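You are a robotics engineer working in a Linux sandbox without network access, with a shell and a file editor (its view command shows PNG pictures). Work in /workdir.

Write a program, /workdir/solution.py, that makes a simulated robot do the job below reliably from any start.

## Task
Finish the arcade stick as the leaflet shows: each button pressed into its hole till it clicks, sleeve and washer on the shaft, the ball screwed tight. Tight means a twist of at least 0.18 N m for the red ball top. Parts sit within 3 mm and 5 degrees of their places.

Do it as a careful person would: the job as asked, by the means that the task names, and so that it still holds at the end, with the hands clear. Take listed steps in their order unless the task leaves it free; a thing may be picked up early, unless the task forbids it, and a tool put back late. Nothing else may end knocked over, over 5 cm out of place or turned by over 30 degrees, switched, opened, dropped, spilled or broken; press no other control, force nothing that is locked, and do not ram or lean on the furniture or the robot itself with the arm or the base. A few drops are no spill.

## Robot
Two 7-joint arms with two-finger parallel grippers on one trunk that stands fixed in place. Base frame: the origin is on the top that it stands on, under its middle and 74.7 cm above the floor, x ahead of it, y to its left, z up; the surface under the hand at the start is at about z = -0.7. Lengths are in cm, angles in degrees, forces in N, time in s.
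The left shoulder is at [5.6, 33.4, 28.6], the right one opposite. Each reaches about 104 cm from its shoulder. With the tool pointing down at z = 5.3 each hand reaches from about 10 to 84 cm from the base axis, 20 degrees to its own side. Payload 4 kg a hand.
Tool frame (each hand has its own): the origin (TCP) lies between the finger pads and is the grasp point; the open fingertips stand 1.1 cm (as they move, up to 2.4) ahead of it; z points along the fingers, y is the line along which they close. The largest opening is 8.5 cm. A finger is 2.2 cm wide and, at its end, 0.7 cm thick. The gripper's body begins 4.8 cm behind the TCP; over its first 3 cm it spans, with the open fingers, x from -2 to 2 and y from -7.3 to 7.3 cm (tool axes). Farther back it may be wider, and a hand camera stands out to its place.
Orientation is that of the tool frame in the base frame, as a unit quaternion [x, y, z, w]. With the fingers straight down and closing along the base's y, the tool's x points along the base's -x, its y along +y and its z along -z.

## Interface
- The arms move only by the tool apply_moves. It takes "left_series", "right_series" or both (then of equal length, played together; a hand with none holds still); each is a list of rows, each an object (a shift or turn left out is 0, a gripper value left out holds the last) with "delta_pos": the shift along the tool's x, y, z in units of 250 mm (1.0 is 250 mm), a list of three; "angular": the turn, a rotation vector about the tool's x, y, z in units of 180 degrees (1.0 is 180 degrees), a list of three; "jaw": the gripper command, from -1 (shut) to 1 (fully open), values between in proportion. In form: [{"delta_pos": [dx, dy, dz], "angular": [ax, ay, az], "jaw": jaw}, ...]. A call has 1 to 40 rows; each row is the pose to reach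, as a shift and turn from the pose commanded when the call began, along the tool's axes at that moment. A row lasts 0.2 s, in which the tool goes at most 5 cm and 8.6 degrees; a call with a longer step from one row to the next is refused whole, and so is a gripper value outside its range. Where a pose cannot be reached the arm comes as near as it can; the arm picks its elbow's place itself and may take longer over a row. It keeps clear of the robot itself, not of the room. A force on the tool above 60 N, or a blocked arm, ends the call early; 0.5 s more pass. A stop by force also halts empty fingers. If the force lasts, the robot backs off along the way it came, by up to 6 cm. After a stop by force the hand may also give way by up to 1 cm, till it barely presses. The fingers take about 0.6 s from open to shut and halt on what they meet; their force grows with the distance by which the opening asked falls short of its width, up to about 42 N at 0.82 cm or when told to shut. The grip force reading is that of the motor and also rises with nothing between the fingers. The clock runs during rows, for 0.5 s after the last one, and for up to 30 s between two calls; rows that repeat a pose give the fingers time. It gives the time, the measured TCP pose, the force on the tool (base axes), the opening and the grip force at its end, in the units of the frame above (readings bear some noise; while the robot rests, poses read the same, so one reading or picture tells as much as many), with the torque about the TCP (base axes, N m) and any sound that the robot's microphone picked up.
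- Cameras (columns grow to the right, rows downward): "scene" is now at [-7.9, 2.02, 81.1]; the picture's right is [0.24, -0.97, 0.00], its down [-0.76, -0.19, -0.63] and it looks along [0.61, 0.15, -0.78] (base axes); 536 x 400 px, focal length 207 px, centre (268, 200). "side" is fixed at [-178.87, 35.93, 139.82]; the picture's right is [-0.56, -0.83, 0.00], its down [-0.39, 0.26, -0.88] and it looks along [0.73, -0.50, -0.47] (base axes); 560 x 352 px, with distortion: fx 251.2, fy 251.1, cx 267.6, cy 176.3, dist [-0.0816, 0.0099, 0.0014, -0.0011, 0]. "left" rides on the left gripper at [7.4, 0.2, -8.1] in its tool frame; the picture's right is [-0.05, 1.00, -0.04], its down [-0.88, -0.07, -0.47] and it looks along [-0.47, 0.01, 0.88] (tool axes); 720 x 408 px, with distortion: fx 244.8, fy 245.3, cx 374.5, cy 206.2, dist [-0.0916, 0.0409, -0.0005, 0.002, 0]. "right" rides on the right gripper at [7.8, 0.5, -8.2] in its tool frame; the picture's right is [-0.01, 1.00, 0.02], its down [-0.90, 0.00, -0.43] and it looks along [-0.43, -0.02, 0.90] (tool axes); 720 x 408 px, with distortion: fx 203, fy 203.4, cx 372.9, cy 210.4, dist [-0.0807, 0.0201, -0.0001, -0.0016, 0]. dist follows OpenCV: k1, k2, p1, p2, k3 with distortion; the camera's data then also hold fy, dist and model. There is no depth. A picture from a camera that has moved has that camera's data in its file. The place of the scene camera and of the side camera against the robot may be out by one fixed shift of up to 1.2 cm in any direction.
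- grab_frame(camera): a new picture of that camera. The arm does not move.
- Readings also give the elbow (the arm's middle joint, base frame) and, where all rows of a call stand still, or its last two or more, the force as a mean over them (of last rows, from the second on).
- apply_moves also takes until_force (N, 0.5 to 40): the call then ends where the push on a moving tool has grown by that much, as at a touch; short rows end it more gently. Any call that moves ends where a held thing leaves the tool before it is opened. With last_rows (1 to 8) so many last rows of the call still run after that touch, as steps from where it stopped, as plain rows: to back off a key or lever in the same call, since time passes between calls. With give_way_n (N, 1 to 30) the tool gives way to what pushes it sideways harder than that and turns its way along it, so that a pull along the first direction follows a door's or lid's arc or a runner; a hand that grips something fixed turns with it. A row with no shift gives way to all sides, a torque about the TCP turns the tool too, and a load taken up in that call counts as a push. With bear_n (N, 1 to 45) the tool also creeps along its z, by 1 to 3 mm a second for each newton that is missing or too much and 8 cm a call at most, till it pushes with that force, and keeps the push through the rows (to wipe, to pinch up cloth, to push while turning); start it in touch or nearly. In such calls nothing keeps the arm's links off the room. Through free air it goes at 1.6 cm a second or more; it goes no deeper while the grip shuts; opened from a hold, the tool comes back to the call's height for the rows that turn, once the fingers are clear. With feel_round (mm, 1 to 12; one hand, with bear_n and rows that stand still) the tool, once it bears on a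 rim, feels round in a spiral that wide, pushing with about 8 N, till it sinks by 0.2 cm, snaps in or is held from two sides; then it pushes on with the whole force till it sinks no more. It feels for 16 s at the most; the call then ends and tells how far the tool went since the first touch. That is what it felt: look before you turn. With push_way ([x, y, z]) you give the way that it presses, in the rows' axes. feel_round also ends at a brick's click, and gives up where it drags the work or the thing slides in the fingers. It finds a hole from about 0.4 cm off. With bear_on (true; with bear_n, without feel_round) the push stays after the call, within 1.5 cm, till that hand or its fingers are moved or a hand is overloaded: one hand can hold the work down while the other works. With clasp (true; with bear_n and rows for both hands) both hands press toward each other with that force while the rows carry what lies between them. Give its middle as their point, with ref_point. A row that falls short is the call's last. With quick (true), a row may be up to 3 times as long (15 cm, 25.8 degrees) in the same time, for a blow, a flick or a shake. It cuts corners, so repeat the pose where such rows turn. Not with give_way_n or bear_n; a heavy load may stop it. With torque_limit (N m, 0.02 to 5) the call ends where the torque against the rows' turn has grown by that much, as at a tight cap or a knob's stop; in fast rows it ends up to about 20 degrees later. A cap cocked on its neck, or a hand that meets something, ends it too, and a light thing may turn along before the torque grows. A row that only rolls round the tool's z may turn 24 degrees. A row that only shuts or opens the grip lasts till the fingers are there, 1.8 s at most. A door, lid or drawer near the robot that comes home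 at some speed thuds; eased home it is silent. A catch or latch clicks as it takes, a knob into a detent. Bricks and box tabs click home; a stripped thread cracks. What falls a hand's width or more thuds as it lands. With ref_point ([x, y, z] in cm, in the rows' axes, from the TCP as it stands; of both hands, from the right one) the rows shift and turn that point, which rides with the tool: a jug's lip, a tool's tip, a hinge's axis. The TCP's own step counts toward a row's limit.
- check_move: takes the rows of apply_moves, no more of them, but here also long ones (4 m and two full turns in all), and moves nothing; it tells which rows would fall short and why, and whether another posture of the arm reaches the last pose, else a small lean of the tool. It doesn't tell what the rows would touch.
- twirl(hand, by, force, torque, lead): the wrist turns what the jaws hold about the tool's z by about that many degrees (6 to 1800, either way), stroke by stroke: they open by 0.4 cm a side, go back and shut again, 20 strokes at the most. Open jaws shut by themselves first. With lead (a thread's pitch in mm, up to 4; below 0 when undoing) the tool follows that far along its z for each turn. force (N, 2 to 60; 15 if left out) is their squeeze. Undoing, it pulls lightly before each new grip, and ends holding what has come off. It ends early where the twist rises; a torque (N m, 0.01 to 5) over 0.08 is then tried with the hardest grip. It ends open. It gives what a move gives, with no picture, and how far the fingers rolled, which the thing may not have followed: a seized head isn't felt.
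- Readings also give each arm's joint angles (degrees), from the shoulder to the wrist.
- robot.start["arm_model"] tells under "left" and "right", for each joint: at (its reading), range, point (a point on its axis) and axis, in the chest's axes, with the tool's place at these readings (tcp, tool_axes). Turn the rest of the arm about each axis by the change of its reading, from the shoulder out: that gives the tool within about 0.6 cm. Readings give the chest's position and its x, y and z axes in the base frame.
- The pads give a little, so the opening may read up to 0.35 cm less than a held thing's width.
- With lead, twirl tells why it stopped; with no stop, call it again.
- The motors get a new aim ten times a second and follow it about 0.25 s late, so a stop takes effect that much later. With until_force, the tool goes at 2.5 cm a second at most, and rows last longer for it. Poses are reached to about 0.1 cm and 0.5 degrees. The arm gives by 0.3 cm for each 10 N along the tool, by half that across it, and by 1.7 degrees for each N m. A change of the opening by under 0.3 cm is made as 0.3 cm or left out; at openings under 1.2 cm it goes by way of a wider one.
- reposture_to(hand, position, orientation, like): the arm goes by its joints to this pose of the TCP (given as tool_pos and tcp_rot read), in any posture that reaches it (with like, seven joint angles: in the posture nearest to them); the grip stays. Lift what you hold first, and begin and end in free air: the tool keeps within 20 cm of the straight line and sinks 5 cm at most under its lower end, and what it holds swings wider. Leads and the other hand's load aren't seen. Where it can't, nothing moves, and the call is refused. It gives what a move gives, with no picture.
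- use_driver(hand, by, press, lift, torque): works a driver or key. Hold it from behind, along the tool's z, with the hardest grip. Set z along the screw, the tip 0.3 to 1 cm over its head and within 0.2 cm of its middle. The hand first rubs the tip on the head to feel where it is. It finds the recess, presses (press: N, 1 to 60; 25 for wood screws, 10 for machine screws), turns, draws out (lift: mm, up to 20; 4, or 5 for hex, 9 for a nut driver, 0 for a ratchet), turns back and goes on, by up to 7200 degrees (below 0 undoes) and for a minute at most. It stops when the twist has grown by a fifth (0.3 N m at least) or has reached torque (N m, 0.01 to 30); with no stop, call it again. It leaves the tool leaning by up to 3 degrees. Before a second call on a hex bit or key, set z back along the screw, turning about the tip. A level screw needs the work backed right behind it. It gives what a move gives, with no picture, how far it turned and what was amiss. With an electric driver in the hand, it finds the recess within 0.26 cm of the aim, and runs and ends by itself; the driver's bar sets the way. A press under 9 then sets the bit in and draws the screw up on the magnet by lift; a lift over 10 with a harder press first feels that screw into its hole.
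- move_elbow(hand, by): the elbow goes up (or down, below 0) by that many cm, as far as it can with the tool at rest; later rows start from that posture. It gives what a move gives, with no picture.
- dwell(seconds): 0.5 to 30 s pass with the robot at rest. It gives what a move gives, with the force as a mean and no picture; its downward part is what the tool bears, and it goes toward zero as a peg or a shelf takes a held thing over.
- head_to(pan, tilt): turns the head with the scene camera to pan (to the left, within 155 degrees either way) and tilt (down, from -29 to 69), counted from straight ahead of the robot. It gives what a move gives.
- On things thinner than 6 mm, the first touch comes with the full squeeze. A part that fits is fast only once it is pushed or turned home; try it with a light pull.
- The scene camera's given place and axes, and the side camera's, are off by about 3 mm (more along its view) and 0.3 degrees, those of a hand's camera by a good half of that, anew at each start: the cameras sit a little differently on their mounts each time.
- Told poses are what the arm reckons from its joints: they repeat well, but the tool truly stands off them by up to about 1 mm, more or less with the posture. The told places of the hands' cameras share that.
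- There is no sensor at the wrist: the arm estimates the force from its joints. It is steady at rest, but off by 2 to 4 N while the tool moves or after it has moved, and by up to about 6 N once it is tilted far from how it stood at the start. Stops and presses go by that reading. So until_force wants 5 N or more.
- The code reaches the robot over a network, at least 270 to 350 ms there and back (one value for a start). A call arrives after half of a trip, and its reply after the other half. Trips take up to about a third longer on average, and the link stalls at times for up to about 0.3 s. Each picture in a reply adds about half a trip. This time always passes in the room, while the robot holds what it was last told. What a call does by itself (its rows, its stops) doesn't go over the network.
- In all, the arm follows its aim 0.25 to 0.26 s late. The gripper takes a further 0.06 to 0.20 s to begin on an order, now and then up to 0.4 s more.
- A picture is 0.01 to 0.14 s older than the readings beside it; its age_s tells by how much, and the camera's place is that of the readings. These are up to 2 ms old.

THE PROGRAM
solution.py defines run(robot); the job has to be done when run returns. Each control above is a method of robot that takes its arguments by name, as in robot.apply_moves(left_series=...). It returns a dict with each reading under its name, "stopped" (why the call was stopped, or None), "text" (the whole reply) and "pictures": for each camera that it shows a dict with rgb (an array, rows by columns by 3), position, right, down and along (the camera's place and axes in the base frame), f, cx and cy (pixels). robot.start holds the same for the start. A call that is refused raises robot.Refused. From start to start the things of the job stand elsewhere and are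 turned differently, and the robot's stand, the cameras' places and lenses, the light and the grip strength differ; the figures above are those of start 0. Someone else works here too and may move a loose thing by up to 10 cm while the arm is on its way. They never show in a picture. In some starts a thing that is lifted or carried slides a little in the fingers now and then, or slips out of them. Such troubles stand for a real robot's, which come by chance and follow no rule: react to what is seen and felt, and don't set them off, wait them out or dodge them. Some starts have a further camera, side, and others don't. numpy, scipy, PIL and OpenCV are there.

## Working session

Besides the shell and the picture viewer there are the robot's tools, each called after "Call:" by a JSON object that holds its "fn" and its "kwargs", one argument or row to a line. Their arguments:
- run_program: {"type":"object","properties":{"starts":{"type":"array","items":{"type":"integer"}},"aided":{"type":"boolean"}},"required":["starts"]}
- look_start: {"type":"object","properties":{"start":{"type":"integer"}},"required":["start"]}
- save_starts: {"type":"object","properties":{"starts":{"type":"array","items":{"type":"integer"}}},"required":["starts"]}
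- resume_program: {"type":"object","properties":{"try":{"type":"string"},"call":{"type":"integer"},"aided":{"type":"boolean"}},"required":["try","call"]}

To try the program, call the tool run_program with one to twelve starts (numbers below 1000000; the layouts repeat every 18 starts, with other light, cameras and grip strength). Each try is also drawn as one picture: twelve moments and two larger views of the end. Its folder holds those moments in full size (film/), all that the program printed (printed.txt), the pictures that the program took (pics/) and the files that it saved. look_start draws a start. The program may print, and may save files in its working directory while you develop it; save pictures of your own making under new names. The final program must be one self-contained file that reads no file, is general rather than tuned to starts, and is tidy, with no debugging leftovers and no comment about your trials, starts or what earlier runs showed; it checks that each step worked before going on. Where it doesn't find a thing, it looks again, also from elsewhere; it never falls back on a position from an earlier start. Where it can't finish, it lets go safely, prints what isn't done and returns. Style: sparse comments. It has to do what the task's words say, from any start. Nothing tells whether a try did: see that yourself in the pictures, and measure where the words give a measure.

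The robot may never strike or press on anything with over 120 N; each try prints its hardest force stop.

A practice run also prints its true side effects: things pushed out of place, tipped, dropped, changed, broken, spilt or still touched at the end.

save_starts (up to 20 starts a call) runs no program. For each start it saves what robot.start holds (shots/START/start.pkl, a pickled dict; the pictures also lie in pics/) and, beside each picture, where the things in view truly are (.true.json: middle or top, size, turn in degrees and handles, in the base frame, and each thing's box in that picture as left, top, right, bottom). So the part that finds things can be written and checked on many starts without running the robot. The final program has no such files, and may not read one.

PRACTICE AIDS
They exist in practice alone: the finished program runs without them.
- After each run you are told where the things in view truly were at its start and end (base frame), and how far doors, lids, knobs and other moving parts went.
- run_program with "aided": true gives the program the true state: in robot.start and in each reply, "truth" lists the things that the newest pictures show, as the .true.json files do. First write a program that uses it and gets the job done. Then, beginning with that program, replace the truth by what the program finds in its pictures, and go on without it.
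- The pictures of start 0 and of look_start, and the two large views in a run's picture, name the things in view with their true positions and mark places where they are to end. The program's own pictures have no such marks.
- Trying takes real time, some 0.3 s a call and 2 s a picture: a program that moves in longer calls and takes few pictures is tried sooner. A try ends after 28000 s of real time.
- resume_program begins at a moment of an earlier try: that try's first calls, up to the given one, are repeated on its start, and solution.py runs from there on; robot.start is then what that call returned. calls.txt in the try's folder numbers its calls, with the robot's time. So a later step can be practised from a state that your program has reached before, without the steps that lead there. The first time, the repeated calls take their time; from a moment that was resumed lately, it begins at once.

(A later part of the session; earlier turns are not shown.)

```bash
cd /workdir && cat src/b_hand.py && cat src/d_dev.py && cat dev/build.py && cat dev/ed.py && cat dev/sl.sh
```

```text
HIGH = 34.0


class Mishap(Exception):
    """Something did not go as it should; the step may be tried again."""


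def facing(yaw, lean=0):
    """Fingers down, the camera's side at this bearing, the tips leaned toward that side."""
    return turn(Z, yaw) @ turn(Y, -lean) @ np.diag([1.0, -1.0, -1.0])


def yaw_of(tool):
    return bearing(tool.rot[:, 1]) + 90


def pointing_down(tool):
    return Pose(tool.pos, facing(yaw_of(tool)))


def pinch(point, yaw, lean, depth, width):
    """The tool pose that pinches the point, with the fingers' lowest corner this far below it."""
    rot, sin, cos = facing(yaw, lean), abs(np.sin(np.radians(lean))), np.cos(np.radians(lean))
    inset = np.clip(depth / (sin + cos), 0.3, 1.1)
    ahead = fingertip(width) - (depth - inset * sin) / cos
    return Pose(point - rot @ [np.sign(lean) * (inset - 1.1), 0, ahead], rot)


def gripper_points(width):
    """Points on the outside of the gripper and its camera, in the tool's frame."""
    tip, half = fingertip(width), width / 2
    rows = [(1.1, half, tip), (1.1, half + 0.7, tip), (1.1, half + 0.8, tip - 1.2), (1.1, half + 0.9, tip - 2.4),
            (1.9, half + 0.3, tip - 3.7), (1.9, half + 2.4, tip - 4.0), (2.0, half + 3.5, -6.5), (4.0, 4.0, -7.5),
            (4.6, 3.0, -13), (4.6, 3.0, -18)]
    points = [(x * k, y * side, z) for x, y, z in rows for k in (-1, 0, 1) for side in (-1, 1)]
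    return np.array(points + [(x, y, z) for x, z in ((6, -8.0), (10, -6.5)) for y in (-3, 0, 3)])


class Hand:
    def __init__(self, robot, name):
        self.robot, self.name, self.reading = robot, name, robot.start
        self.side = 1 if name == "left" else -1
        model = robot.start["arm_model"][name]
        joints = np.array(model["point"])[[1, 3, 5]]
        self.shoulder = joints[0] @ np.array(robot.start["chest axes"]) + robot.start["chest position"]
        self.links = norm(np.diff([*joints, model["tcp"]], axis=0))
        self.aim, self.mount = self.tool, Pose()
        self.heard = ""
        self.asked = self.width
        self.held = self.taken_at = self.lost_at = None

    @property
    def tool(self):
        rot = Rotation.from_quat(self.reading[self.name + "_tcp_rot"])
        return Pose(self.reading[self.name + "_tool_pos"], rot.as_matrix())

    @property
    def width(self):
        return self.reading[self.name + "_width"]

    @property
    def force(self):
        return np.array(self.reading[self.name + "_wrist_force"])

    @property
    def joints(self):
        return self.reading[self.name + "_joint angles"]

    def call(self, control, **arguments):
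        reply = getattr(self.robot, control)(**arguments)
        if self.name + "_tool_pos" in reply:
            self.reading = reply
        self.heard += str(reply.get("heard", ""))
        if self.held and (self.width < self.asked + 0.15 or "left the tool" in str(reply.get("stopped"))):
            self.held, self.lost_at = None, (self.tool * self.held).pos
        dev_call(self, control, arguments, reply)  #D
        return reply

    def look(self, case=None):
        picture = self.call("grab_frame", camera=self.name)["pictures"][self.name]
        return View(picture, self, self.tool, self.width, case)

    def outward(self, point):
        return bearing(point - self.shoulder)

    def twist(self, tool):
        """How far the tool is rolled from the middle of the wrist's range."""
        return wrap(yaw_of(tool) - self.outward(tool.pos))

    def posture(self, tool):
        """The joint angles for this pose, with the elbow up."""
        upper, fore, last = self.links
        reach = tool.pos - last * tool.rot[:, 2] - self.shoulder
        cosine = (norm(reach) ** 2 - upper ** 2 - fore ** 2) / (2 * upper * fore)
        elbow = np.arccos(np.clip(cosine, -1, 1))
        shoulder = np.arccos(unit(reach)[2]) - np.arctan2(fore * np.sin(elbow), upper + fore * np.cos(elbow))
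        wrist = (turn(Z, bearing(reach)) @ turn(Y, np.degrees(shoulder + elbow))).T @ tool.rot
        bends = np.degrees([shoulder, 0, elbow - max(cosine - 1, 0)])
        return np.array([-bearing(reach), *bends, bearing(wrist[:, 2]), tilt_of(wrist), -bearing(wrist[2])])

    def strain(self, tool):
        """0 for an easy pose, over 1 for one that the arm should not be asked for."""
        _, shoulder, _, elbow, forearm, wrist, roll = self.posture(tool)
        excess = [(shoulder - 62) / 16, (48 - elbow) / 24, (elbow - 126) / 16, (abs(forearm) - 65) / 30,
                  (12 - wrist) / 12, (wrist - 98) / 15, (abs(roll) - 70) / 80]
        return (np.maximum(excess, 0) ** 2).sum()

    def within_reach(self, tool):
        """The nearest pose at this height, in line with the shoulder, that leaves the elbow some room."""
        out = turn(Z, self.outward(tool.pos))[:, 0]
        for shift in sorted(range(-60, 20), key=abs):
            if 30 < self.posture(tool + shift * out)[3] < 138:
                return tool + shift * out
        raise Mishap("a place is out of reach")

    def path(self, start, end, stride):
        """Poses from start to end, a row apart; the tool rolls the way that the wrist allows."""
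        yaws = [self.outward(pose.pos) + self.twist(pose) for pose in (start, end)]
        return self.sweep(start, end, yaws[1] - yaws[0], stride)

    @staticmethod
    def sweep(start, end, roll, stride):
        tilt = rotvec(turn(Z, -roll) @ end.rot @ start.rot.T)
        rows = max(norm(end.pos - start.pos) / stride, np.hypot(roll, norm(tilt)) / 8, 1)
        shares = np.linspace(0, 1, int(np.ceil(rows)) + 1)[1:]
        return [Pose(start.pos + k * (end.pos - start.pos), turn(Z, k * roll) @ turn(tilt, k) @ start.rot)
                for k in shares]

    def play(self, poses, width=None, **options):
        """Plays poses as rows and keeps track of the commanded pose. Gives the reason of a stop, or None."""
        self.asked = self.asked if width is None else width
        for first in range(0, len(poses), 40):
            chunk, rows = poses[first:first + 40], []
            for pose in chunk:
                shift = self.aim.inverse() * pose
                rows.append(dict(delta_pos=(shift.pos / 25).tolist(), angular=(rotvec(shift.rot) / 180).tolist()))
                if width is not None:
                    rows[-1]["jaw"] = float(np.clip(width / 4.25 - 1, -1, 1))
            reply = self.call("apply_moves", **{self.name + "_series": rows}, **options)
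            short = any("out of reach" in key for key in reply)
            self.aim = chunk[-1]
            if reply["stopped"] or short or "bear_n" in options:
                self.aim += (self.tool.pos[2] - self.aim.pos[2]) * Z
                if norm(self.aim.pos - self.tool.pos) > 0.15 or "feel_round" in options or not options:
                    self.aim = self.tool
            if reply["stopped"]:
                return reply["stopped"]
        return None

    def move(self, *goals, width=None, stride=4.0):
        """Moves through free air."""
        poses = [pose for leg in zip((self.aim,) + goals, goals) for pose in self.path(*leg, stride)]
        stopped = self.play(poses, None if self.held else width)
        if stopped:
            raise Mishap(stopped)
        if norm(self.tool.pos - self.aim.pos) > 0.08 or norm(rotvec(self.tool.rot.T @ self.aim.rot)) > 0.4:
            self.aim = self.tool

    def lower(self, goal, stride=0.2):
        """Goes gently to the goal, or till something is touched."""
        return self.play(self.path(self.aim, goal, stride), until_force=7)

    def bear(self, force, rows=5, shift=0, **options):
        """Presses straight down with this force."""
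        if self.aim.rot[2, 2] > -0.998:
            options["push_way"] = (-self.aim.rot[2]).tolist()
        return self.play([self.aim + shift] * rows, bear_n=force, **options)

    def grip(self, width):
        self.play([self.aim] * 2, width)

    def check_hold(self):
        if not self.held:
            raise Mishap("it slipped out of the fingers")

    def let_go(self, rise):
        self.grip(self.width + 0.6)
        self.move(self.aim + rise * Z, stride=1.2)

    def raise_elbow(self):
        highest = self.shoulder[2] + self.links[0] * np.cos(np.radians(self.posture(self.tool)[1]))
        sag = highest - self.reading[self.name + "_elbow"][2]
        if sag > 3:
            self.call("move_elbow", hand=self.name, by=float(sag))

    @property
    def tangled(self):
        """Whether the arm has drifted far from its elbow-up posture."""
        return abs(self.joints[2]) > 70 or self.joints[5] < -20

    def way_up(self):
        """Straight up out of the things on the table, and then to a height above them all."""
        clear, high = (self.aim + max(height - self.aim.pos[2], 0) * Z for height in (15, HIGH))
        return clear, self.within_reach(pointing_down(high))

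    def unwind(self):
        """Rises, rolls the wrist to the middle of its range, and brings the elbow up."""
        clear, high = self.way_up()
        goal = Pose(high.pos, facing(self.outward(high.pos)))
        roll = self.side * self.joints[6]
        roll += wrap(-self.twist(high) - roll)
        self.play(self.sweep(self.aim, clear, 0, 4) + self.sweep(clear, high, 0, 4) + self.sweep(high, goal, roll, 4))
        like = self.posture(goal) * [self.side, 1, 1, 1, 1, 1, 1]
        try:
            self.call("reposture_to", hand=self.name, position=goal.pos.tolist(), like=like.tolist(),
                      orientation=Rotation.from_matrix(goal.rot).as_quat().tolist())
        except self.robot.Refused:
            self.raise_elbow()
        self.aim = self.tool

    def park(self):
        yaw = 35 * self.side
        goal = Pose([*(self.shoulder + 45 * turn(Z, yaw)[:, 0])[:2], HIGH], facing(yaw))
        for again in (False, True):
            if norm(goal.pos - self.aim.pos) > 2:
                if again or self.tangled:
                    self.unwind()
                self.move(*self.way_up(), goal)


import pickle as _pk, time as _tm
np.set_printoptions(precision=2, suppress=True, linewidth=250)
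_D = dict(n=0, t=0, truth=None, views=[], job=None, t0=_tm.time())


def _f(a):
    if isinstance(a, (float, np.floating)): return "%.2f" % a
    if isinstance(a, (list, tuple, np.ndarray)): return "[" + " ".join(_f(b) for b in a) + "]"
    return str(a)


def log(*a):
    with open("log.txt", "a") as f: f.write("%d %.0fs " % (_D["n"], _D["t"]) + " ".join(_f(b) for b in a) + "\n")


def dev_start(job):
    _D["job"] = job


def dev_end(job):
    print("done", len(job.done), "sim %.0f real %.0f cpu %.0f MB %d" % (_D["t"], _tm.time() - _D["t0"], _tm.process_time(), __import__("resource").getrusage(0).ru_maxrss / 1000))


def dev_call(hand, control, args, reply):
    _D["n"] += 1; _D["t"] = reply.get("time", _D["t"]); job = _D["job"]
    if control == "grab_frame":
        _D["truth"] = reply.get("truth")
        pic = {k: v for k, v in reply["pictures"][hand.name].items() if k != "rgb"}
        P = lambda p: p and (p.pos, p.rot)
        with open("views.pkl", "ab") as f:
            _pk.dump(dict(n=_D["n"], hand=hand.name, pic=pic, tool=P(hand.tool), width=hand.width, mount=P(hand.mount), case=P(job.case), done=len(job.done), truth=_D["truth"]), f)
        return
    o = {k: v for k, v in args.items() if "series" not in k and k not in ("position", "orientation", "hand")}
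    with open("moves.txt", "a") as f:
        f.write(" ".join(_f(b) for b in (_D["n"], _D["t"], hand.name[0], control[:5], len(args.get(hand.name + "_series", [])), hand.tool.pos, "yaw %.0f" % yaw_of(hand.tool), "F", hand.force, "w", hand.width, [int(j) for j in hand.reading[hand.name + "_joint angles"]], o or "", reply["stopped"] or "", reply.get("heard", ""), [k for k in reply if "reach" in k] or "")) + "\n")
    if reply.get("heard", "snap") != "snap" or any("reach" in k for k in reply) or (reply["stopped"] and not o):
        log("EVENT", reply["stopped"], reply.get("heard", ""), [k for k in reply if "reach" in k], hand.tool.pos)


def dev_truth(step, pose, rot=np.eye(3)):
    name = {SLEEVE: "shaft sleeve", WASHER: "dust washer", BALL: "red ball top"}.get(step.shape) or ("large " if step.shape is LARGE else "small ") + step.colour + " button"
    T = [t for t in _D["truth"] or [] if t["name"] == name]
    if not T: return ""
    h = {SLEEVE: 1.7, WASHER: .15}.get(step.shape, 1.65)
    t = min(T, key=lambda t: norm(t["centre"] - pose(h * Z)))
    return "TRUTH-est " + _f((t["centre"] - pose(h * Z)) @ rot) + " " + " ".join("%s %s" % (k, _f(v)) for k, v in t.items() if k not in ("name", "centre", "box", "yaw"))


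def dev_state(job):
    P = lambda p: (p.pos.tolist(), p.rot.tolist())
    state = dict(case=P(job.case), mounts=[P(h.mount) for h in job.hands], done=len(job.done), loose=[(LEAFLET.index(e.step), float(e.score), P(e.pose)) for e in job.loose], ground=getattr(job, "ground", np.zeros(0)).tolist())
    with open("states.txt", "a") as f: f.write("%d %r\n" % (_D["n"], state))


def dev_restore(job, state):
    job.case = Pose(*state["case"]); job.done = LEAFLET[:state["done"]]; job.ground = job.upright_at = np.array(state["ground"])
    for h, m in zip(job.hands, state["mounts"]): h.mount = Pose(*m)
    job.loose = [Sighting(LEAFLET[i], s, Pose(*p)) for i, s, p in state["loose"]]
import sys
final='final' in sys.argv
s=''.join(open('/workdir/src/'+f).read() for f in ('a_vision.py','b_hand.py','c_job.py'))
if final: s=''.join(l for l in s.splitlines(True) if not l.rstrip().endswith('#D'))
else: s+=open('/workdir/src/d_dev.py').read()+''.join(open(f).read() for f in sys.argv[1:])
open('/workdir/solution.py','w').write(s); compile(s,'solution.py','exec'); print(len(s.splitlines()),'lines')
def edit(p,pairs):
    s=open(p).read()
    for a,b in pairs:
        assert s.count(a)==1,(s.count(a),a)
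        s=s.replace(a,b)
    open(p,'w').write(s)
def swap(p,start,end,new):
    s=open(p).read(); i=s.index(start); j=s.index(end,i) if end else len(s); open(p,'w').write(s[:i]+new+s[j:])
A,B,C,D=('/workdir/src/'+f for f in ('a_vision.py','b_hand.py','c_job.py','d_dev.py'))
d=$(ls -d /workdir/runs/$1* | tail -1)
grep "$2=====\|search\|stand_up\|plan_turn\|set down\|EVENT\|touched\|MISHAP\|hole\|felt\|width" $d/log.txt | sed 's/size \[[^]]*\]//; s/foot_top.*//; s/stopped in row [0-9]* ([a-z ]*)://; s/; the commanded.*//' | cut -c1-135
```

```bash
cd /workdir && sed -n 1,390p src/c_job.py
```

```text
TRAY_FLOOR = 0.5
WASHER_STAND = 1.3
# Heights above a part's foot: where it is pinched, and how low the fingertips go, so that it has room to slide.
GRASP = {LARGE: (2.15, 0.9), SMALL: (2.15, 0.9), SLEEVE: (2.5, 1.45), WASHER: (0.15, -0.65),
         BALL: (BALL_MIDDLE, 0.35)}
# Heights of a part's foot above the panel: where it meets its place, where it is safely in, and where it is let go.
ENTRY = {LARGE: (0, -0.3, -1.3), SMALL: (0, -0.3, -1.3), SLEEVE: (SHAFT_TOP, 2.0, 0.3),
         WASHER: (SHAFT_TOP, 2.2, 0.4), BALL: (SHAFT_TOP, 4.4, 3.6)}
LEANS = range(-40, 66, 5)
TURNING_DEPTH = 0.5
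ROOM = 1.2
LENGTH = 3.35
THREAD = 0.6
PITCH = 0.1
TIGHT = 0.4

Sighting = namedtuple("Sighting", "step score pose")


def kind(step):
    return step.shape, step.colour


def diameter(step):
    return 2 * max(step.shape)[0]


def opening(step):
    return diameter(step) + ROOM


def crowding(gap):
    return (max(0.9 - gap, 0) / 0.5) ** 2


def clearance(points, posts):
    """The least distance of the points from posts, which are rows of x, y, top and radius."""
    posts = np.reshape(posts, (-1, 4))
    aside = norm(points[:, None, :2] - posts[:, :2]) - posts[:, 3]
    return np.maximum(aside, 2 * (points[:, 2:] - posts[:, 2])).min(initial=9)


def as_posts(points, radius):
    return [(*point, radius) for point in points]


def lowest(tool, width):
    return tool(gripper_points(width))[:, 2].min()


def with_tips_at(tool, width, height):
    return tool + (height - lowest(tool, width)) * Z


class Bench:
    """What is known of the things on the table, and how the hands get about among them."""

    def __init__(self, robot):
        self.hands = [Hand(robot, name) for name in ("left", "right")]
        self.case = None
        self.done = []
        self.loose = []
        self.ground = self.upright_at = np.zeros((0, 3))

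    @property
    def panel(self):
        return self.case.pos[2] if self.case else CASE_HEIGHT - 0.3

    @property
    def table(self):
        return self.panel - CASE_HEIGHT

    @property
    def fitted(self):
        return [step for step in self.done if step in BUTTONS]

    @property
    def pending(self):
        return [step for step in LEAFLET if step not in self.done]

    @property
    def wanted(self):
        return list({kind(step): step for step in self.pending}.values())

    def place_of(self, step, height):
        return self.case([*step.place, height])

    def floor(self, point):
        """The highest surface that a loose part may rest on at this place."""
        return self.panel if beyond(self.case, point) < 0 else self.table + TRAY_FLOOR

    def settled(self, part):
        """The pose on the surface that the part is seen to stand on; pictures tell heights less well than places."""
        for height in (CASE_HEIGHT, WASHER_STAND, TRAY_FLOOR, 0):
            if abs(part.pos[2] - self.table - height) < 0.4:
                return Pose([*part.pos[:2], self.table + height], part.rot)
        return part

    def nearest_hand(self, point):
        return min(self.hands, key=lambda hand: norm(point - hand.shoulder))

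    def posts(self, but=None):
        """All that stands up from the trays and the panel, as rows of x, y, top and radius."""
        shaft = (1.8, 7.3) if LEAFLET[-2] in self.done else (0.7, SHAFT_TOP)
        rows = [(*self.case([*SHAFT, shaft[1]]), shaft[0])]
        standing = [(step, Pose(self.place_of(step, step.seat))) for step in self.fitted]
        for step, pose in standing + [(step, pose) for step, score, pose in self.loose if score > 0.45]:
            rows += [(*(pose.pos + (top + 0.15) * Z), radius) for radius, _, top in step.shape[-2:]]
        rows = np.array(rows)
        return rows if but is None else rows[norm(rows[:, :2] - but[:2]) > 1.8]

    def gap(self, tool, width, posts):
        """The least distance of the gripper from the case's sides and from the posts."""
        points = tool(gripper_points(width))
        sides = np.maximum(beyond(self.case, points), 9 * (points[:, 2] - self.panel))
        return min(clearance(points, posts), sides.min())

    def safe_height(self, start, goal, width):
        """How high fingertips or a held part must be to pass over all that stands along this line."""
        posts, line = self.posts(), np.linspace(start[:2], goal[:2], 60)
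        aside = norm(posts[:, None, :2] - line).min(1) - posts[:, 3] - max(width / 2 + 1.2, 2.6)
        return (posts[:, 2] - 1.3 * np.maximum(aside, 0)).max(initial=self.panel) + 1.3

    def make_ready(self, hand):
        for other in self.hands:
            if other is not hand:
                other.park()
        if hand.tangled and not hand.held:
            hand.unwind()

    def travel(self, hand, goal, width=None):
        """Goes up, across and down to the goal."""
        self.make_ready(hand)
        start, height = hand.aim, HIGH
        if self.case:
            load = start.pos[2] - (start * hand.held).pos[2] if hand.held else 0
            height = self.safe_height(start.pos, goal.pos, max(hand.width, width or 0)) + max(load, 2.7)
        height = max(height, start.pos[2], goal.pos[2])
        up, over = (pose + (height - pose.pos[2]) * Z for pose in (start, goal))
        way = [up, over, goal]
        if height > self.table + 18:
            low = [pose + max(self.table + 15 - pose.pos[2], 0) * Z for pose in (start, goal)]
            way = [low[0], hand.within_reach(up), hand.within_reach(over), low[1], goal]
        if width is not None and way[0].pos[2] > start.pos[2] + 1:
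            hand.move(way.pop(0))
        hand.move(*way, width=width, stride=2.0 if hand.held else 4.0)
        hand.raise_elbow()

    def swing(self, hand, goal, width=None):
        """Travels between steep leans; the tool rolls only while it points down."""
        self.make_ready(hand)
        up, over = (pose + (self.panel + SHAFT_TOP + 4.5 - pose.pos[2]) * Z for pose in (hand.aim, goal))
        hand.move(up, *(hand.within_reach(pointing_down(pose)) for pose in (up, over)), stride=2.5)
        hand.raise_elbow()
        hand.move(over, width=width)
        hand.raise_elbow()
        hand.move(goal, stride=1.5)

    def carry(self, hand, goal):
        """Brings a held part to a pose over the panel by a low way that keeps off the shaft and open holes."""
        start, end = ((pose * hand.held).pos for pose in (hand.aim, goal))
        turns = plane(np.zeros(3), 14, 1).reshape(-1, 3)
        turns = self.case(turns[(np.abs(turns[:, :2]) < CASE_HALF).all(1) & (norm(turns[:, :2] - SHAFT) > 7)])
        ways = np.vstack([np.linspace(start, turns, 40), np.linspace(turns, end, 20)])[..., :2]
        risk = 1 + sum(4 * (norm(ways[1:] - self.place_of(step, 0)[:2]) < (3.2 if step in BUTTONS else 6.5))
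                       for step in self.pending)
        corner = turns[((risk * norm(np.diff(ways, axis=0))).sum(0) + 0.2 * norm(turns - end)).argmin()]
        via = goal + (corner - end)
        via += (self.safe_height(start, corner, hand.width) - corner[2]) * Z
        self.travel(hand, via)
        self.travel(hand, goal)

    def view_from(self, hand, point, twist=0, aside=0):
        """A picture with the open hand at the point, or as near to it as the arm gets."""
        rot = facing(hand.outward(point) + twist)
        self.travel(hand, hand.within_reach(Pose(point + aside * rot[:, 1], rot)), 8.5)
        return hand.look()

    def survey(self, hand, point):
        """Two pictures of the table from either side of the point."""
        return [self.view_from(hand, point, aside=side * hand.side * point[2] / 4) for side in (-1, 1)]

    def stations(self):
        """Places from which the whole table within reach is seen."""
        left, right = self.hands
        for hand, ahead, aside in ((left, 48, 14), (left, 30, 20), (right, 66, 24), (right, 52, 10), (right, 55, 45),
                                   (left, 64, 8), (left, 32, 0), (left, 40, 45), (right, 35, 30)):
            yield hand, np.array([ahead, aside * hand.side, HIGH])

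    def seek_case(self, view):
        """Looks for the case anywhere in the picture."""
        edges, slack = case_edges(self.fitted), 0.0 if self.case else 1.0
        for pose in spot_case(view, self.fitted, np.array([*view.tool.pos[:2], self.panel]), 40):
            pose = fit([view], edges, pose, (1, 1, slack, 0, 0, 5), (0.7, 0.5, 0.3, 0.15, 0.1))
            log("seek_case", pose.pos, support(view, edges, pose, 0.6))  #D
            if support(view, edges, pose, 0.6) > 0.55:
                self.case = pose
                return True
        return False

    def find_case(self, hand):
        """Finds the case from above its last known place, or else from anywhere over the table."""
        for twist in (0, 60, -60):
            if self.seek_case(self.view_from(hand, self.case.pos + 17 * Z, twist)):
                return
        for station in self.stations():
            if any(self.seek_case(view) for view in self.survey(*station)[::-1]):
                return
        raise Mishap("the case is nowhere to be seen")

    def track_case(self, view):
        """Corrects the case's pose by a picture. False if it isn't where it was."""
        edges = case_edges(self.fitted)
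        pose = fit([view], edges, self.case, (0.3, 0.3, 0, 0, 0, 0.3), (0.3, 0.2, 0.1))
        log("track_case", pose.pos - self.case.pos, rotvec(pose.rot @ self.case.rot.T)[2], support(view, edges, pose, 0.15))  #D
        if support(view, edges, pose, 0.15) < 0.45:
            return False
        self.case = pose
        return True

    def calibrate(self, hand):
        """Finds how the camera sits on the hand, from the case seen three ways and a touch on its panel."""
        edges = case_edges(self.fitted)
        for _ in range(4):
            views = [self.view_from(hand, self.case.pos + height * Z, twist)
                     for twist, height in ((-85, 14), (85, 14), (0, 9))]
            hand.mount = Pose()
            pose = fit(views, edges, self.case, (1, 1, 1, 0, 0, 5), (0.7, 0.5, 0.3, 0.15, 0.1, 0.1), True)
            log("calibrate", pose.pos, [support(view, edges, pose, 0.3) for view in views], hand.mount.pos, rotvec(hand.mount.rot))  #D
            if min(support(view, edges, pose, 0.3) for view in views) > 0.6:
                self.case = pose
                spot = pose([-2.5, 2.8, fingertip(0)])
                self.travel(hand, Pose(spot + 1.2 * Z, facing(hand.outward(spot))), 0)
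                if self.track_case(hand.look()):
                    hand.lower(hand.aim + -2.2 * Z, 0.12)
                    hand.bear(8)
                    error = (hand.tool.pos[2] - spot[2]) * Z
                    log("touch", hand.tool.pos[2] - fingertip(0), error[2])  #D
                    hand.move(hand.aim + 3 * Z)
                    if norm(error) < 0.9:
                        self.case += error
                        hand.mount *= Pose(error @ views[0].camera.rot)
                        return
            hand.mount = Pose()
            self.find_case(hand)
        raise Mishap("the camera of the %s hand could not be calibrated" % hand.name)

    def sightings(self, step, views, middle, reach, least=0.45, any_stance=False):
        """Finds loose parts of the step's kind at about the height of the middle, and keeps them in mind."""
        for view in views:
            view.case = self.case
        found = find_upright(views, step, np.array(middle), reach)
        if any_stance:
            found = distinct(step.shape, found + find_toppled(views, step, np.array(middle), reach))
        found = [Sighting(step, score, pose) for score, pose in found if score > least and self.may_be_loose(pose)]
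        for new in found:
            same = [old for old in self.known(step) if norm(old.pose.pos - new.pose.pos) < 1.5]
            bonus = 0.2 * (len(views) > 1 and views[0].tool.pos[2] < HIGH - 3)
            self.loose = [old for old in self.loose if old not in same]
            self.loose.append(new._replace(score=max([old.score for old in same] + [new.score + bonus])))
        return found

    def may_be_loose(self, part):
        if any(norm((part.pos - self.place_of(step, 0))[:2]) < 1.5 for step in self.fitted):
            return False
        return -2.4 < part.pos[2] - self.floor(part.pos) < 2.4

    def known(self, step):
        return sorted((entry for entry in self.loose if kind(entry.step) == kind(step)), key=lambda e: -e.score)

    def forget(self, point, step=None):
        self.loose = [entry for entry in self.loose
                      if norm(entry.pose.pos - point) > 1.8 or step and kind(entry.step) != kind(step)]

    def note(self, steps, views, reach=30, least=0.45):
        """Looks for these parts on the table and in the trays."""
        for step in steps:
            height = self.table + (WASHER_STAND if step.shape is WASHER else TRAY_FLOOR)
            self.sightings(step, views, [*views[-1].tool.pos[:2], height], reach, least)

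    def prepare(self):
        """Finds the case and the coloured parts from high up, then calibrates and looks at the parts closely."""
        for hand in self.hands:
            hand.unwind()
        coloured, surveys = [step for step in self.wanted if step.colour in HUES], []
        for index, station in enumerate(self.stations()):
            surveys.append(self.survey(*station))
            if self.case or any(self.seek_case(view) for view in surveys[-1][::-1]):
                while surveys:
                    self.note(coloured, surveys.pop(), least=0.55)
                if index >= 2 and all(self.known(step) for step in coloured):
                    break
        if not self.case:
            raise Mishap("the case is nowhere to be seen")
        for hand in self.hands:
            self.calibrate(hand)
            feet = [entry.pose.pos for entry in self.loose if self.nearest_hand(entry.pose.pos) is hand]
            if feet:
                self.note(self.wanted, self.survey(hand, np.median(feet, 0) + 18 * Z))
        self.upright_at = np.reshape([entry.pose.pos for entry in self.loose if entry.score > 0.7], (-1, 3))
        self.ground = np.vstack([self.upright_at, [self.place_of(step, 0) for step in LEAFLET]])
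        log("stock", [(entry.step.name, entry.score, entry.pose.pos) for entry in self.loose])  #D


class Job(Bench):
    """The steps of the leaflet."""

    def __init__(self, robot):
        super().__init__(robot)
        self.mishaps = Mishap, robot.Refused
        self.snags = []

    def candidates(self, step):
        """Where the part may be: where it was seen, round about there, and then anywhere on the table."""
        log("candidates", [(entry.score, entry.pose.pos) for entry in self.known(step)])  #D
        for entry in self.known(step)[:3]:
            yield entry.pose
            point = np.array([*entry.pose.pos[:2], self.table + 20])
            yield from self.search(step, self.nearest_hand(point), point)
        for station in self.stations():
            yield from self.search(step, *station)

    def search(self, step, hand, point):
        views = self.survey(hand, point)
        heights = [self.table + TRAY_FLOOR / 2, self.panel]
        heights += [self.table + WASHER_STAND] * (step.shape is WASHER) + [self.panel - 1.8] * (step in BUTTONS)
        found = [(entry.score - norm((entry.pose.pos - point)[:2]) / 80, entry.pose) for height in heights
                 for entry in self.sightings(step, views, [*point[:2], height], point[2], 0.5, any_stance=True)]
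        log("search", [(score, pose.pos, tilt_of(pose.rot)) for score, pose in distinct(step.shape, found)])  #D
        return [pose for _, pose in distinct(step.shape, found)[:3]]

    def place_pose(self, hand, step, held, height):
        """The cheapest tool pose that brings a held part's foot to this height over its place, and its cost."""
        posts, goal = self.posts(but=self.place_of(step, 0)), self.place_of(step, ENTRY[step.shape][2])
        options = []
        for twist in range(-130, 131, 5):
            tool = Pose(goal, turn(Z, hand.outward(goal) + twist)) * held.inverse()
            tool += max(self.panel + 0.35 - lowest(tool, diameter(step)), 0) * Z
            cost = 2 * hand.strain(tool + 3 * Z) + crowding(self.gap(tool + 0.2 * Z, diameter(step) + 0.5, posts))
            options.append((cost + abs(twist) / 400, tool))
        cost, tool = min(options, key=lambda option: option[0])
        return cost, tool + (self.panel + height - (tool * held).pos[2]) * Z

    def grip_depth(self, step, part):
        """How far below the pinched point the fingertips can go."""
        height, tips = GRASP[step.shape]
        floor = self.floor(part.pos) - part.pos[2]
        return max(height - max(tips, (floor if floor > 1 else min(floor, 0)) + 0.1), 0.1)

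    def plan(self, step, part, hands=None, litter=()):
        """The hand and the tool pose that take a standing part best, with its place in mind."""
        posts, options = np.vstack([self.posts(but=part.pos), *self.snags]), []
        point, depth = GRASP[step.shape][0] * Z, self.grip_depth(step, part)
        for lean, hand in itertools.product((0, 10, -10, 18, -18, 26, 34), hands or self.hands):
            penalty = (abs(lean) / 25 + 0.3 * bool(lean)) / min(depth + 0.1, 1)
            penalty += 0.6 * (hand is not self.nearest_hand(part.pos))
            if options and penalty > min(option[0] for option in options):
                continue
            held = pinch(point, 0, lean, depth, diameter(step)).inverse()
            penalty += self.place_pose(hand, step, held, 0)[0]
            for twist in range(-130, 131, 5):
                tool = Pose(part.pos, turn(Z, hand.outward(part.pos) + twist)) * held.inverse()
                cost = 2 * max(hand.strain(tool), hand.strain(tool + 6 * Z)) + abs(twist) / 400
                cost += crowding(self.gap(tool, opening(step), posts))
                cost += crowding(clearance(tool(gripper_points(opening(step)))[:12], litter)) / 2
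                options.append((cost + penalty, hand, tool))
        cost, hand, tool = min(options, key=lambda option: option[0])
        log("plan", hand.name, cost, "twist", hand.twist(tool), "z", tool.rot[:, 2], "gap", self.gap(tool, opening(step), posts), clearance(tool(gripper_points(opening(step)))[:12], litter), "strain", hand.strain(tool))  #D
        return hand, tool

    def awkwardness(self, hand, tool, width, posts):
        """The cost of a steeply leaned pose. A low wrist has to stay over ground that is known to be free."""
        body, wrist = tool(gripper_points(width))[12:], tool(-hand.links[2] * Z)
        below = np.where(beyond(self.case, body) < 1, self.panel, self.table + 1.3)
        astray = norm((self.ground - wrist)[:, :2]).min() - (wrist[2] - self.table - 15)
        cost = 2 * max(hand.strain(tool), hand.strain(tool + 7 * Z)) + (max(astray, 0) / 4) ** 2
        return cost + crowding(self.gap(tool, width, posts)) + crowding((body[:, 2] - below).min())

    def plan_set_down(self, step, hand, lean, upright, posts):
        """The cheapest tool pose that sets a part down on the panel with this lean, and its cost."""
        places = BARE_SPOTS if step.shape is not BALL else BARE_SPOTS[:1] if upright else [NEST]
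        height, options = GRASP[step.shape][0] if upright else diameter(step) / 2, []
        for place, twist in itertools.product(places, range(-135, 136, 15)):
            point = self.case([*place, height])
            tool = pinch(point, hand.outward(point) + twist, lean, TURNING_DEPTH, diameter(step))
            options.append((self.awkwardness(hand, tool, diameter(step) + 0.6, posts), tool))
        return min(options, key=lambda option: option[0])
```

```bash
cd /workdir && sed -n 391,770p src/c_job.py
```

```text
    def turning_grips(self, step, part):
        """Ways to take a toppled part, as (tool pose, size). By its ends it can only be moved out of a corner."""
        along, point = bearing(part.rot[:, 2]), part(GRASP[step.shape][0] * Z)
        for yaw, lean in itertools.product(range(0, 360, 20 if step.shape is BALL else 180), LEANS):
            yield pinch(point, along + yaw, lean, TURNING_DEPTH, diameter(step)), diameter(step)
        if step.shape is not BALL and tilt_of(part.rot) > 70:
            for yaw, lean in itertools.product((90, 270), (-20, -10, -1, 1, 10, 20)):
                yield pinch(middle_of(step.shape, part), along + yaw, lean, 0.35, LENGTH), LENGTH

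    def plan_turn(self, step, part, litter, sure):
        """The hand, its grip, the size in it and the pose of letting go that bring a part nearest to upright."""
        posts, options = self.posts(but=part.pos), []
        if step.shape is BALL:
            posts = posts[norm(posts[:, :2] - self.case([*NEST, 0])[:2]) > 3.5]
        set_down = lru_cache(None)(lambda *how: self.plan_set_down(step, *how, posts))
        for hand, (grip, size) in itertools.product(self.hands, self.turning_grips(step, part)):
            cost = self.awkwardness(hand, grip, size + ROOM, np.vstack([posts, *self.snags]))
            cost += crowding(clearance(grip(gripper_points(size + ROOM))[:12], litter)) + (size == LENGTH)
            for lean in LEANS if abs(hand.twist(grip)) < 150 else ():
                tilt = tilt_of(facing(yaw_of(grip), lean) @ grip.rot.T @ part.rot)
                if tilt < UPRIGHT:
                    price = tilt / 10
                elif step.shape is BALL:
                    price = 3 + max(tilt, 60) / 20
                else:
                    price = 4 + abs(tilt - TOPPLED[step.shape][0]) / 3
                effort, goal = set_down(hand, lean, tilt < UPRIGHT and sure)
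                options.append((cost + price + effort, hand, grip, size, goal))
                options[-1] += ((cost, price, effort, tilt_of(-grip.rot), lean, tilt),)  #D
        log("plan_turn", *[(o[1].name, o[0], o[3], o[1].twist(o[2]), o[1].twist(o[4]), o[5]) for o in [min(options, key=lambda option: option[0])]])  #D
        return min(options, key=lambda option: option[0])[1:5]

    def may_be_toppled(self, step, part):
        """The ball looks the same whichever way it has rolled, so it is trusted only where it has stood."""
        if step.shape is BALL:
            return norm((self.upright_at - part.pos)[:, :2]).min(initial=9) > 0.8
        return tilt_of(part.rot) > UPRIGHT

    def stand_up(self, step, part):
        """Takes a toppled part and sets it down turned, till it stands upright. Gives its pose, or None."""
        sure = step.shape is not BALL
        if not sure:
            # Till the hole has been seen, the ball is turned as if it stood on its head.
            part = ball_pose(middle_of(BALL, part), Z)
        for turns in range(7):
            middle = middle_of(step.shape, part)
            hand = self.nearest_hand(middle)
            views = [self.view_from(hand, middle + 8 * Z, twist) for twist in (-110, 0, 110)]
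            self.forget(part.pos)
            found = self.sightings(step, views, [*middle[:2], self.floor(middle)], 5, 0.5, any_stance=True)
            log("stand_up", [(entry.score, entry.pose.pos, tilt_of(entry.pose.rot)) for entry in found], dev_truth(step, part))  #D
            if not found:
                if turns:
                    break
                return None
            seen = found[0].pose
            if step.shape is BALL:
                hole = find_hole(views, middle_of(BALL, seen))
                rolled = turns and norm((seen.pos - middle)[:2]) > 0.8
                sure = hole is not None or sure and not rolled
                guess = -part.rot[:, 2] if sure or tilt_of(part.rot) > UPRIGHT else Z
                seen = ball_pose(middle_of(BALL, seen), guess if hole is None else hole)
            if tilt_of(seen.rot) < UPRIGHT:
                self.upright_at = np.vstack([self.upright_at, found[0].pose.pos])
                return found[0].pose
            part = self.turn_over(step, seen, self.litter(step, views[1], seen), sure)
        raise Mishap("it would not stand up")

    def turn_over(self, step, part, litter, sure):
        hand, grip, size, goal = self.plan_turn(step, part, litter, sure)
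        pinched = GRASP[step.shape][0] * Z
        self.swing(hand, grip + 3 * Z, size + ROOM)
        self.take(step, hand, grip, part, TURNING_DEPTH, size)
        hand.check_hold()
        goal += (self.panel - underside(step.shape, goal * hand.held)) * Z
        goal += (goal(grip.inverse()(part(pinched))) - (goal * hand.held)(pinched)) * (1, 1, 0)
        part = goal * hand.held
        self.swing(hand, goal + 2 * Z)
        hand.check_hold()
        hand.lower(goal + -0.6 * Z)
        log("set down", hand.tool.pos - goal.pos, tilt_of(part.rot), hand.force)  #D
        hand.let_go(7)
        hand.move(pointing_down(hand.aim))
        return part

    def litter(self, step, view, part):
        """Posts for a tray's rim and other unknown things that the picture shows around a part."""
        rim = np.array([*part.pos[:2], self.table + 1.4])
        if beyond(self.case, rim) < 0:
            return []
        return as_posts(clutter(view, rim, 4.5, [(step.shape, part)]) + 0.5 * Z, 0)

    def is_kind(self, step, views, part):
        """Whether the pictures show this kind of part rather than another of its colour."""
        def score(shape):
            edges = part_edges(step._replace(shape=shape))
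            pose = fit(views, edges, part, (0.5, 0.5, 0.2, 0, 0, 0))
            return sum(support(view, edges, pose) for view in views)
        if step.colour == "red":
            log("has_cap", [has_cap(view, part) for view in views])  #D
            return (np.mean([has_cap(view, part) for view in views]) > 1) == (step.shape is LARGE)
        return step not in BUTTONS or max((LARGE, SMALL), key=score) is step.shape

    def looks_upright(self, step, views, part):
        if step.shape is BALL and find_hole(views, middle_of(BALL, part)) is not None:
            self.upright_at = self.upright_at[:0]
        score = rating(views, part_edges(step), part)
        rivals = [rival for rival, _ in find_toppled(views, step, part.pos, 1.5) if rival > score]
        log("rivals", score, [(s, tilt_of(p.rot)) for s, p in find_toppled(views, step, part.pos, 1.5)])  #D
        return not rivals and not self.may_be_toppled(step, part)

    def note_neighbours(self, view, part):
        before = [entry for entry in self.loose if norm(entry.pose.pos - part.pos) < 7 and view.sees(entry.pose.pos)]
        for step in self.wanted:
            height = self.floor(part.pos) + (WASHER_STAND - TRAY_FLOOR) * (step.shape is WASHER)
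            self.sightings(step, [view], [*part.pos[:2], height], 8, 0.5)
        self.loose = [entry._replace(score=0.3) if entry in before else entry for entry in self.loose]

    def approach(self, step, part):
        """Looks at a part from above and from just over it. Gives the hand, its grip and the part, or None."""
        edges, width, top = part_edges(step), opening(step), step.shape[-1][2]
        for _ in range(4):
            hand, grip = self.plan(step, part)
            ahead, aside = turn(Z, yaw_of(grip)).T[:2]
            hover = grip + 4.5 * np.sign(aside @ (self.case.pos - part.pos)) * aside + -2.5 * ahead
            height = max(part.pos[2] + top + 6.5, self.safe_height(hover.pos, grip.pos, width))
            hover = hand.within_reach(with_tips_at(hover, width, height))
            self.travel(hand, hover, width)
            above = hand.look()
            self.forget(part.pos, step)
            found = self.sightings(step, [above], part.pos, 2.5, 0.4)
            log("above", [(entry.score, entry.pose.pos) for entry in found])  #D
            if not found:
                return None
            part = found[0].pose
            self.note_neighbours(above, part)
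            hand, grip = self.plan(step, part, [hand], self.litter(step, above, part))
            near = with_tips_at(grip, width, part.pos[2] + max(top + 1.5, 3.2))
            hand.move(near + (hover.pos[2] - near.pos[2]) * Z, near)
            views = [above, hand.look(self.case)]
            seen = fit(views, edges, part, (0.5, 0.5, 0.5, 0, 0, 0))
            log("near", seen.pos, seen.pos - part.pos, [support(view, edges, seen) for view in views], dev_truth(step, seen))  #D
            if min(support(view, edges, seen) for view in views) > 0.4:
                if not (self.is_kind(step, views, seen) and self.looks_upright(step, views, seen)):
                    break
                seen = self.settled(seen)
                return hand, grip + (seen.pos - part.pos), seen
        self.forget(part.pos, step)
        return None

    def take(self, step, hand, grip, part, depth, size):
        """Lowers the open fingers to the grip and closes them. For a shallow grip they feel for the floor."""
        hand.move(grip + (hand.aim.pos[2] - grip.pos[2] - 0.6) * Z)
        if hand.lower(grip + min(depth - 0.8, 0) * Z, 0.5):
            short = hand.tool.pos[2] - grip.pos[2]
            log("touched", short, hand.force)  #D
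            if short > 0.3 and (not self.snags or short > depth - 0.3):
                raise self.snag(hand, "the fingers met something beside it")
            hand.move(hand.aim + (fingertip(size) - fingertip(hand.width) + 0.04) * Z)
        if norm((hand.tool.pos - grip.pos)[:2]) > 0.4:
            raise self.snag(hand, "the arm did not reach it")
        held = hand.tool.inverse() * part
        held += -middle_of(step.shape, held)[1] * Y
        hand.grip(size - 0.45)
        if abs(hand.width - size) > 0.22:
            log("width", hand.width)  #D
            hand.grip(size + ROOM)
            raise self.snag(hand, "the fingers did not close on it")
        hand.held, hand.taken_at = held, hand.aim
        self.forget(part.pos)
        self.see_held(step, hand, hand.look())  #D
        hand.held = held  #D
        hand.move(hand.aim + 2 * Z, stride=0.6)

    def snag(self, hand, what):
        self.snags += as_posts(hand.tool(gripper_points(hand.width))[[2, 3]] + 0.3 * Z, 0.4)
        return Mishap(what)

    def fetch(self, step):
        """Finds the part and takes it. Gives the hand."""
        for guess in self.candidates(step):
            if self.may_be_toppled(step, guess):
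                guess = self.stand_up(step, guess)
            found = guess and self.approach(step, guess)
            if found:
                hand, grip, part = found
                part = Pose(part.pos, turn(Z, yaw_of(grip)))
                self.take(step, hand, grip, part, self.grip_depth(step, part), diameter(step))
                return hand
        raise Mishap("it is nowhere to be seen")

    def see_held(self, step, hand, view):
        """Corrects the held part's pose by how far the picture shows it to have slid down."""
        def edges(eye):
            return [group for group in part_edges(step)(eye) if group[2] != "lit"]
        hand.check_hold()
        part = view.tool * hand.held
        slide = max(np.arange(0, 1.5, 0.05), key=lambda k: support(view, edges, part + -k * Z, 0.3) + 0.15 * (k == 0))
        log("held", hand.held.pos, "slide", slide, support(view, edges, part, 0.3), support(view, edges, part + -slide * Z, 0.3), dev_truth(step, part))  #D
        hand.held = view.tool.inverse() * (part + -slide * Z)

    def insert(self, step, hand):
        """Brings the held part into its hole or onto the shaft, and lets it go."""
        entry, inside, release = ENTRY[step.shape]
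        hand.check_hold()
        self.carry(hand, self.place_pose(hand, step, hand.held, entry + 1.7)[1])
        for attempt in range(4):
            view = hand.look()
            self.see_held(step, hand, view)
            held = hand.held
            if not self.track_case(view):
                self.find_case(hand)
                self.travel(hand, self.place_pose(hand, step, held, entry + 1.7)[1])
                continue
            goal = self.place_pose(hand, step, held, release)[1]
            goal += max(self.panel + 0.35 - lowest(goal, hand.width), 0) * Z
            start = goal + (hand.aim.pos[2] - goal.pos[2] - 0.3) * Z
            hand.move(start, stride=0.6)
            hand.lower(goal)
            caught = True
            if step.shape is BALL or attempt and (hand.tool * held).pos[2] > self.panel + inside:
                log("feel", (hand.tool * held).pos[2] - self.panel)  #D
                caught = "sank" in str(hand.bear(8, feel_round=3)) or step.shape is not BALL
                log("felt", (hand.tool * held).pos - self.place_of(step, 0), hand.reading["stopped"])  #D
            log("inserted", (hand.tool * held).pos[2] - self.panel, hand.tool.pos[2] - goal.pos[2], hand.force)  #D
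            hand.check_hold()
            if caught and (hand.tool * held).pos[2] < self.panel + inside:
                if step.shape is BALL:
                    self.start_thread(hand)
                return hand.let_go(3.8 if step in BUTTONS else 5.5)
            hand.move(start + 0.6 * Z)
        raise Mishap("it would not go in")

    def start_thread(self, hand):
        axis, start = Pose((hand.aim * hand.held).pos), hand.aim + -0.15 * Z
        hand.play([axis * Pose(rot=turn(Z, -angle)) * axis.inverse() * start for angle in range(6, 91, 6)])

    def height_in_place(self, step, hand):
        """How far above its seat a picture shows the part at its place; None if it isn't there."""
        view, seat = hand.look(), Pose(self.place_of(step, step.seat))
        edges = part_edges(step._replace(shape=step.shape[-2:]) if step in BUTTONS else step)
        poses = [fit([view], edges, seat + height * Z, (0.04, 0.04, 0.4, 0, 0, 0)) for height in (0.2, 0.8, 1.4)]
        pose = max(poses, key=lambda pose: support(view, edges, pose))
        log("in_place", support(view, edges, pose), pose.pos - seat.pos, colour_of(view, step.shape, pose), dev_truth(step, seat))  #D
        if support(view, edges, pose) < 0.4 or colour_of(view, step.shape, pose) != step.colour:
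            return None
        return pose.pos[2] - seat.pos[2]

    def press(self, step, hand, height):
        """Presses the button with shut fingers, harder each time, till it clicks."""
        top = self.place_of(step, step.seat + 3.3)
        tool = Pose(top - fingertip(0) * hand.aim.rot[:, 2], hand.aim.rot)
        hand.grip(0)
        hand.move(tool + (max(height, 0.2) + 0.5) * Z, stride=1.0)
        hand.lower(tool + -0.3 * Z)
        for force in (20, 32, 45, 45):
            if not self.clicked:
                log("press", hand.tool.pos[2] - tool.pos[2], hand.force)  #D
                hand.bear(force, 7, 0.025 * hand.force * (1, 1, 0))
        if not self.clicked:
            hand.play([hand.aim + -depth * Z for depth in (0.1, 0.2, 0.3, 0.3)])
        log("pressed", hand.tool.pos[2] - tool.pos[2], hand.force, self.clicked)  #D
        hand.move(tool + 4 * Z, stride=1.5)
        if not self.clicked:
            raise Mishap("it did not click")

    @property
    def clicked(self):
        return any(sound in hand.heard for hand in self.hands for sound in ("snap", "click"))

    def screw(self, step, hand):
        middle = self.place_of(step, step.seat + THREAD + BALL_MIDDLE + 1.25)
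        tool = Pose(middle, facing(hand.outward(middle)))
        hand.move(tool + 5.5 * Z, width=opening(step))
        hand.move(tool, stride=1.2)
        hand.grip(0)
        hand.bear(6)
        turned = 0
        while turned < 8 * 360:
            reply = hand.call("twirl", hand=hand.name, by=720, force=20, torque=TIGHT, lead=10 * PITCH)
            hand.aim = hand.tool
            turned += reply.get("fingers rolled", 720)
            log("twirl", turned, hand.tool.pos - middle, reply["stopped"], hand.heard)  #D
            if reply["stopped"]:
                break
        hand.move(hand.aim + 5.5 * Z, stride=1.2)
        height = self.height_in_place(step, hand)
        hand.unwind()
        if "torque asked" not in str(reply["stopped"]) or height is None:
            raise Mishap("it is not tight")

    def put_back(self, hand):
        """Sets a held part down where it was taken."""
        hand.aim = hand.tool
        if hand.held:
            self.travel(hand, hand.taken_at + 2 * Z)
            hand.lower(hand.taken_at + -0.2 * Z)
            hand.let_go(4)

    def regroup(self, step):
        """Frees the hands after a mishap, and keeps in mind where the part was last held."""
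        if step.shape is BALL:
            self.upright_at = self.upright_at[:0]
        for hand in self.hands:
            self.put_back(hand)
            if hand.lost_at is not None:
                self.loose.append(Sighting(step, 1.5, Pose([*hand.lost_at[:2], self.floor(hand.lost_at)])))

    def look_at_place(self, step):
        """Finds the case again and brings a hand over the step's place. Gives the hand."""
        self.find_case(min(self.hands, key=lambda hand: norm(hand.aim.pos - self.case.pos)))
        part = Pose(self.place_of(step, step.seat + 0.5))
        hand, grip = self.plan(step, part)
        self.travel(hand, with_tips_at(grip, 4, self.panel + max(step.seat + 6, 4.2)), opening(step))
        self.track_case(hand.look())
        return hand

    def attempt(self, step):
        height = None
        if any(hand.lost_at is not None for hand in self.hands):
            hand = self.look_at_place(step)
            height = self.height_in_place(step, hand)
        if height is None:
            for hand in self.hands:
                hand.lost_at = None
            hand = self.fetch(step)
            self.insert(step, hand)
            height = self.height_in_place(step, hand)
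        if height is None:
            raise Mishap("it is not seen at its place")
        self.forget(self.place_of(step, 0))
        if step in BUTTONS:
            self.press(step, hand, height)
        elif step.shape is BALL:
            self.screw(step, hand)

    def install(self, step):
        log("=====", step.name); dev_state(self)  #D
        self.snags = []
        for hand in self.hands:
            hand.heard, hand.lost_at = "", None
        for again in range(5):
            try:
                if again:
                    self.regroup(step)
                self.attempt(step)
                return self.done.append(step)
            except self.mishaps as mishap:
                print("The %s: %s." % (step.name, mishap))
                log("MISHAP", mishap)  #D
        raise Mishap("the %s could not be fitted" % step.name)

    def withdraw(self):
        for action, hand in itertools.product((self.put_back, Hand.park), self.hands):
            try:
                action(hand)
            except self.mishaps as mishap:
                print("The %s hand: %s." % (hand.name, mishap))


def run(robot):
    job = Job(robot)
    dev_start(job)  #D
    try:
        job.prepare()
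        for step in LEAFLET:
            if step in job.done: continue  #D
            job.install(step)
    except job.mishaps as mishap:
        print("Stopped: %s. Not done: %s." % (mishap, ", ".join(step.name for step in job.pending)))
    job.withdraw()
    dev_end(job)  #D
```

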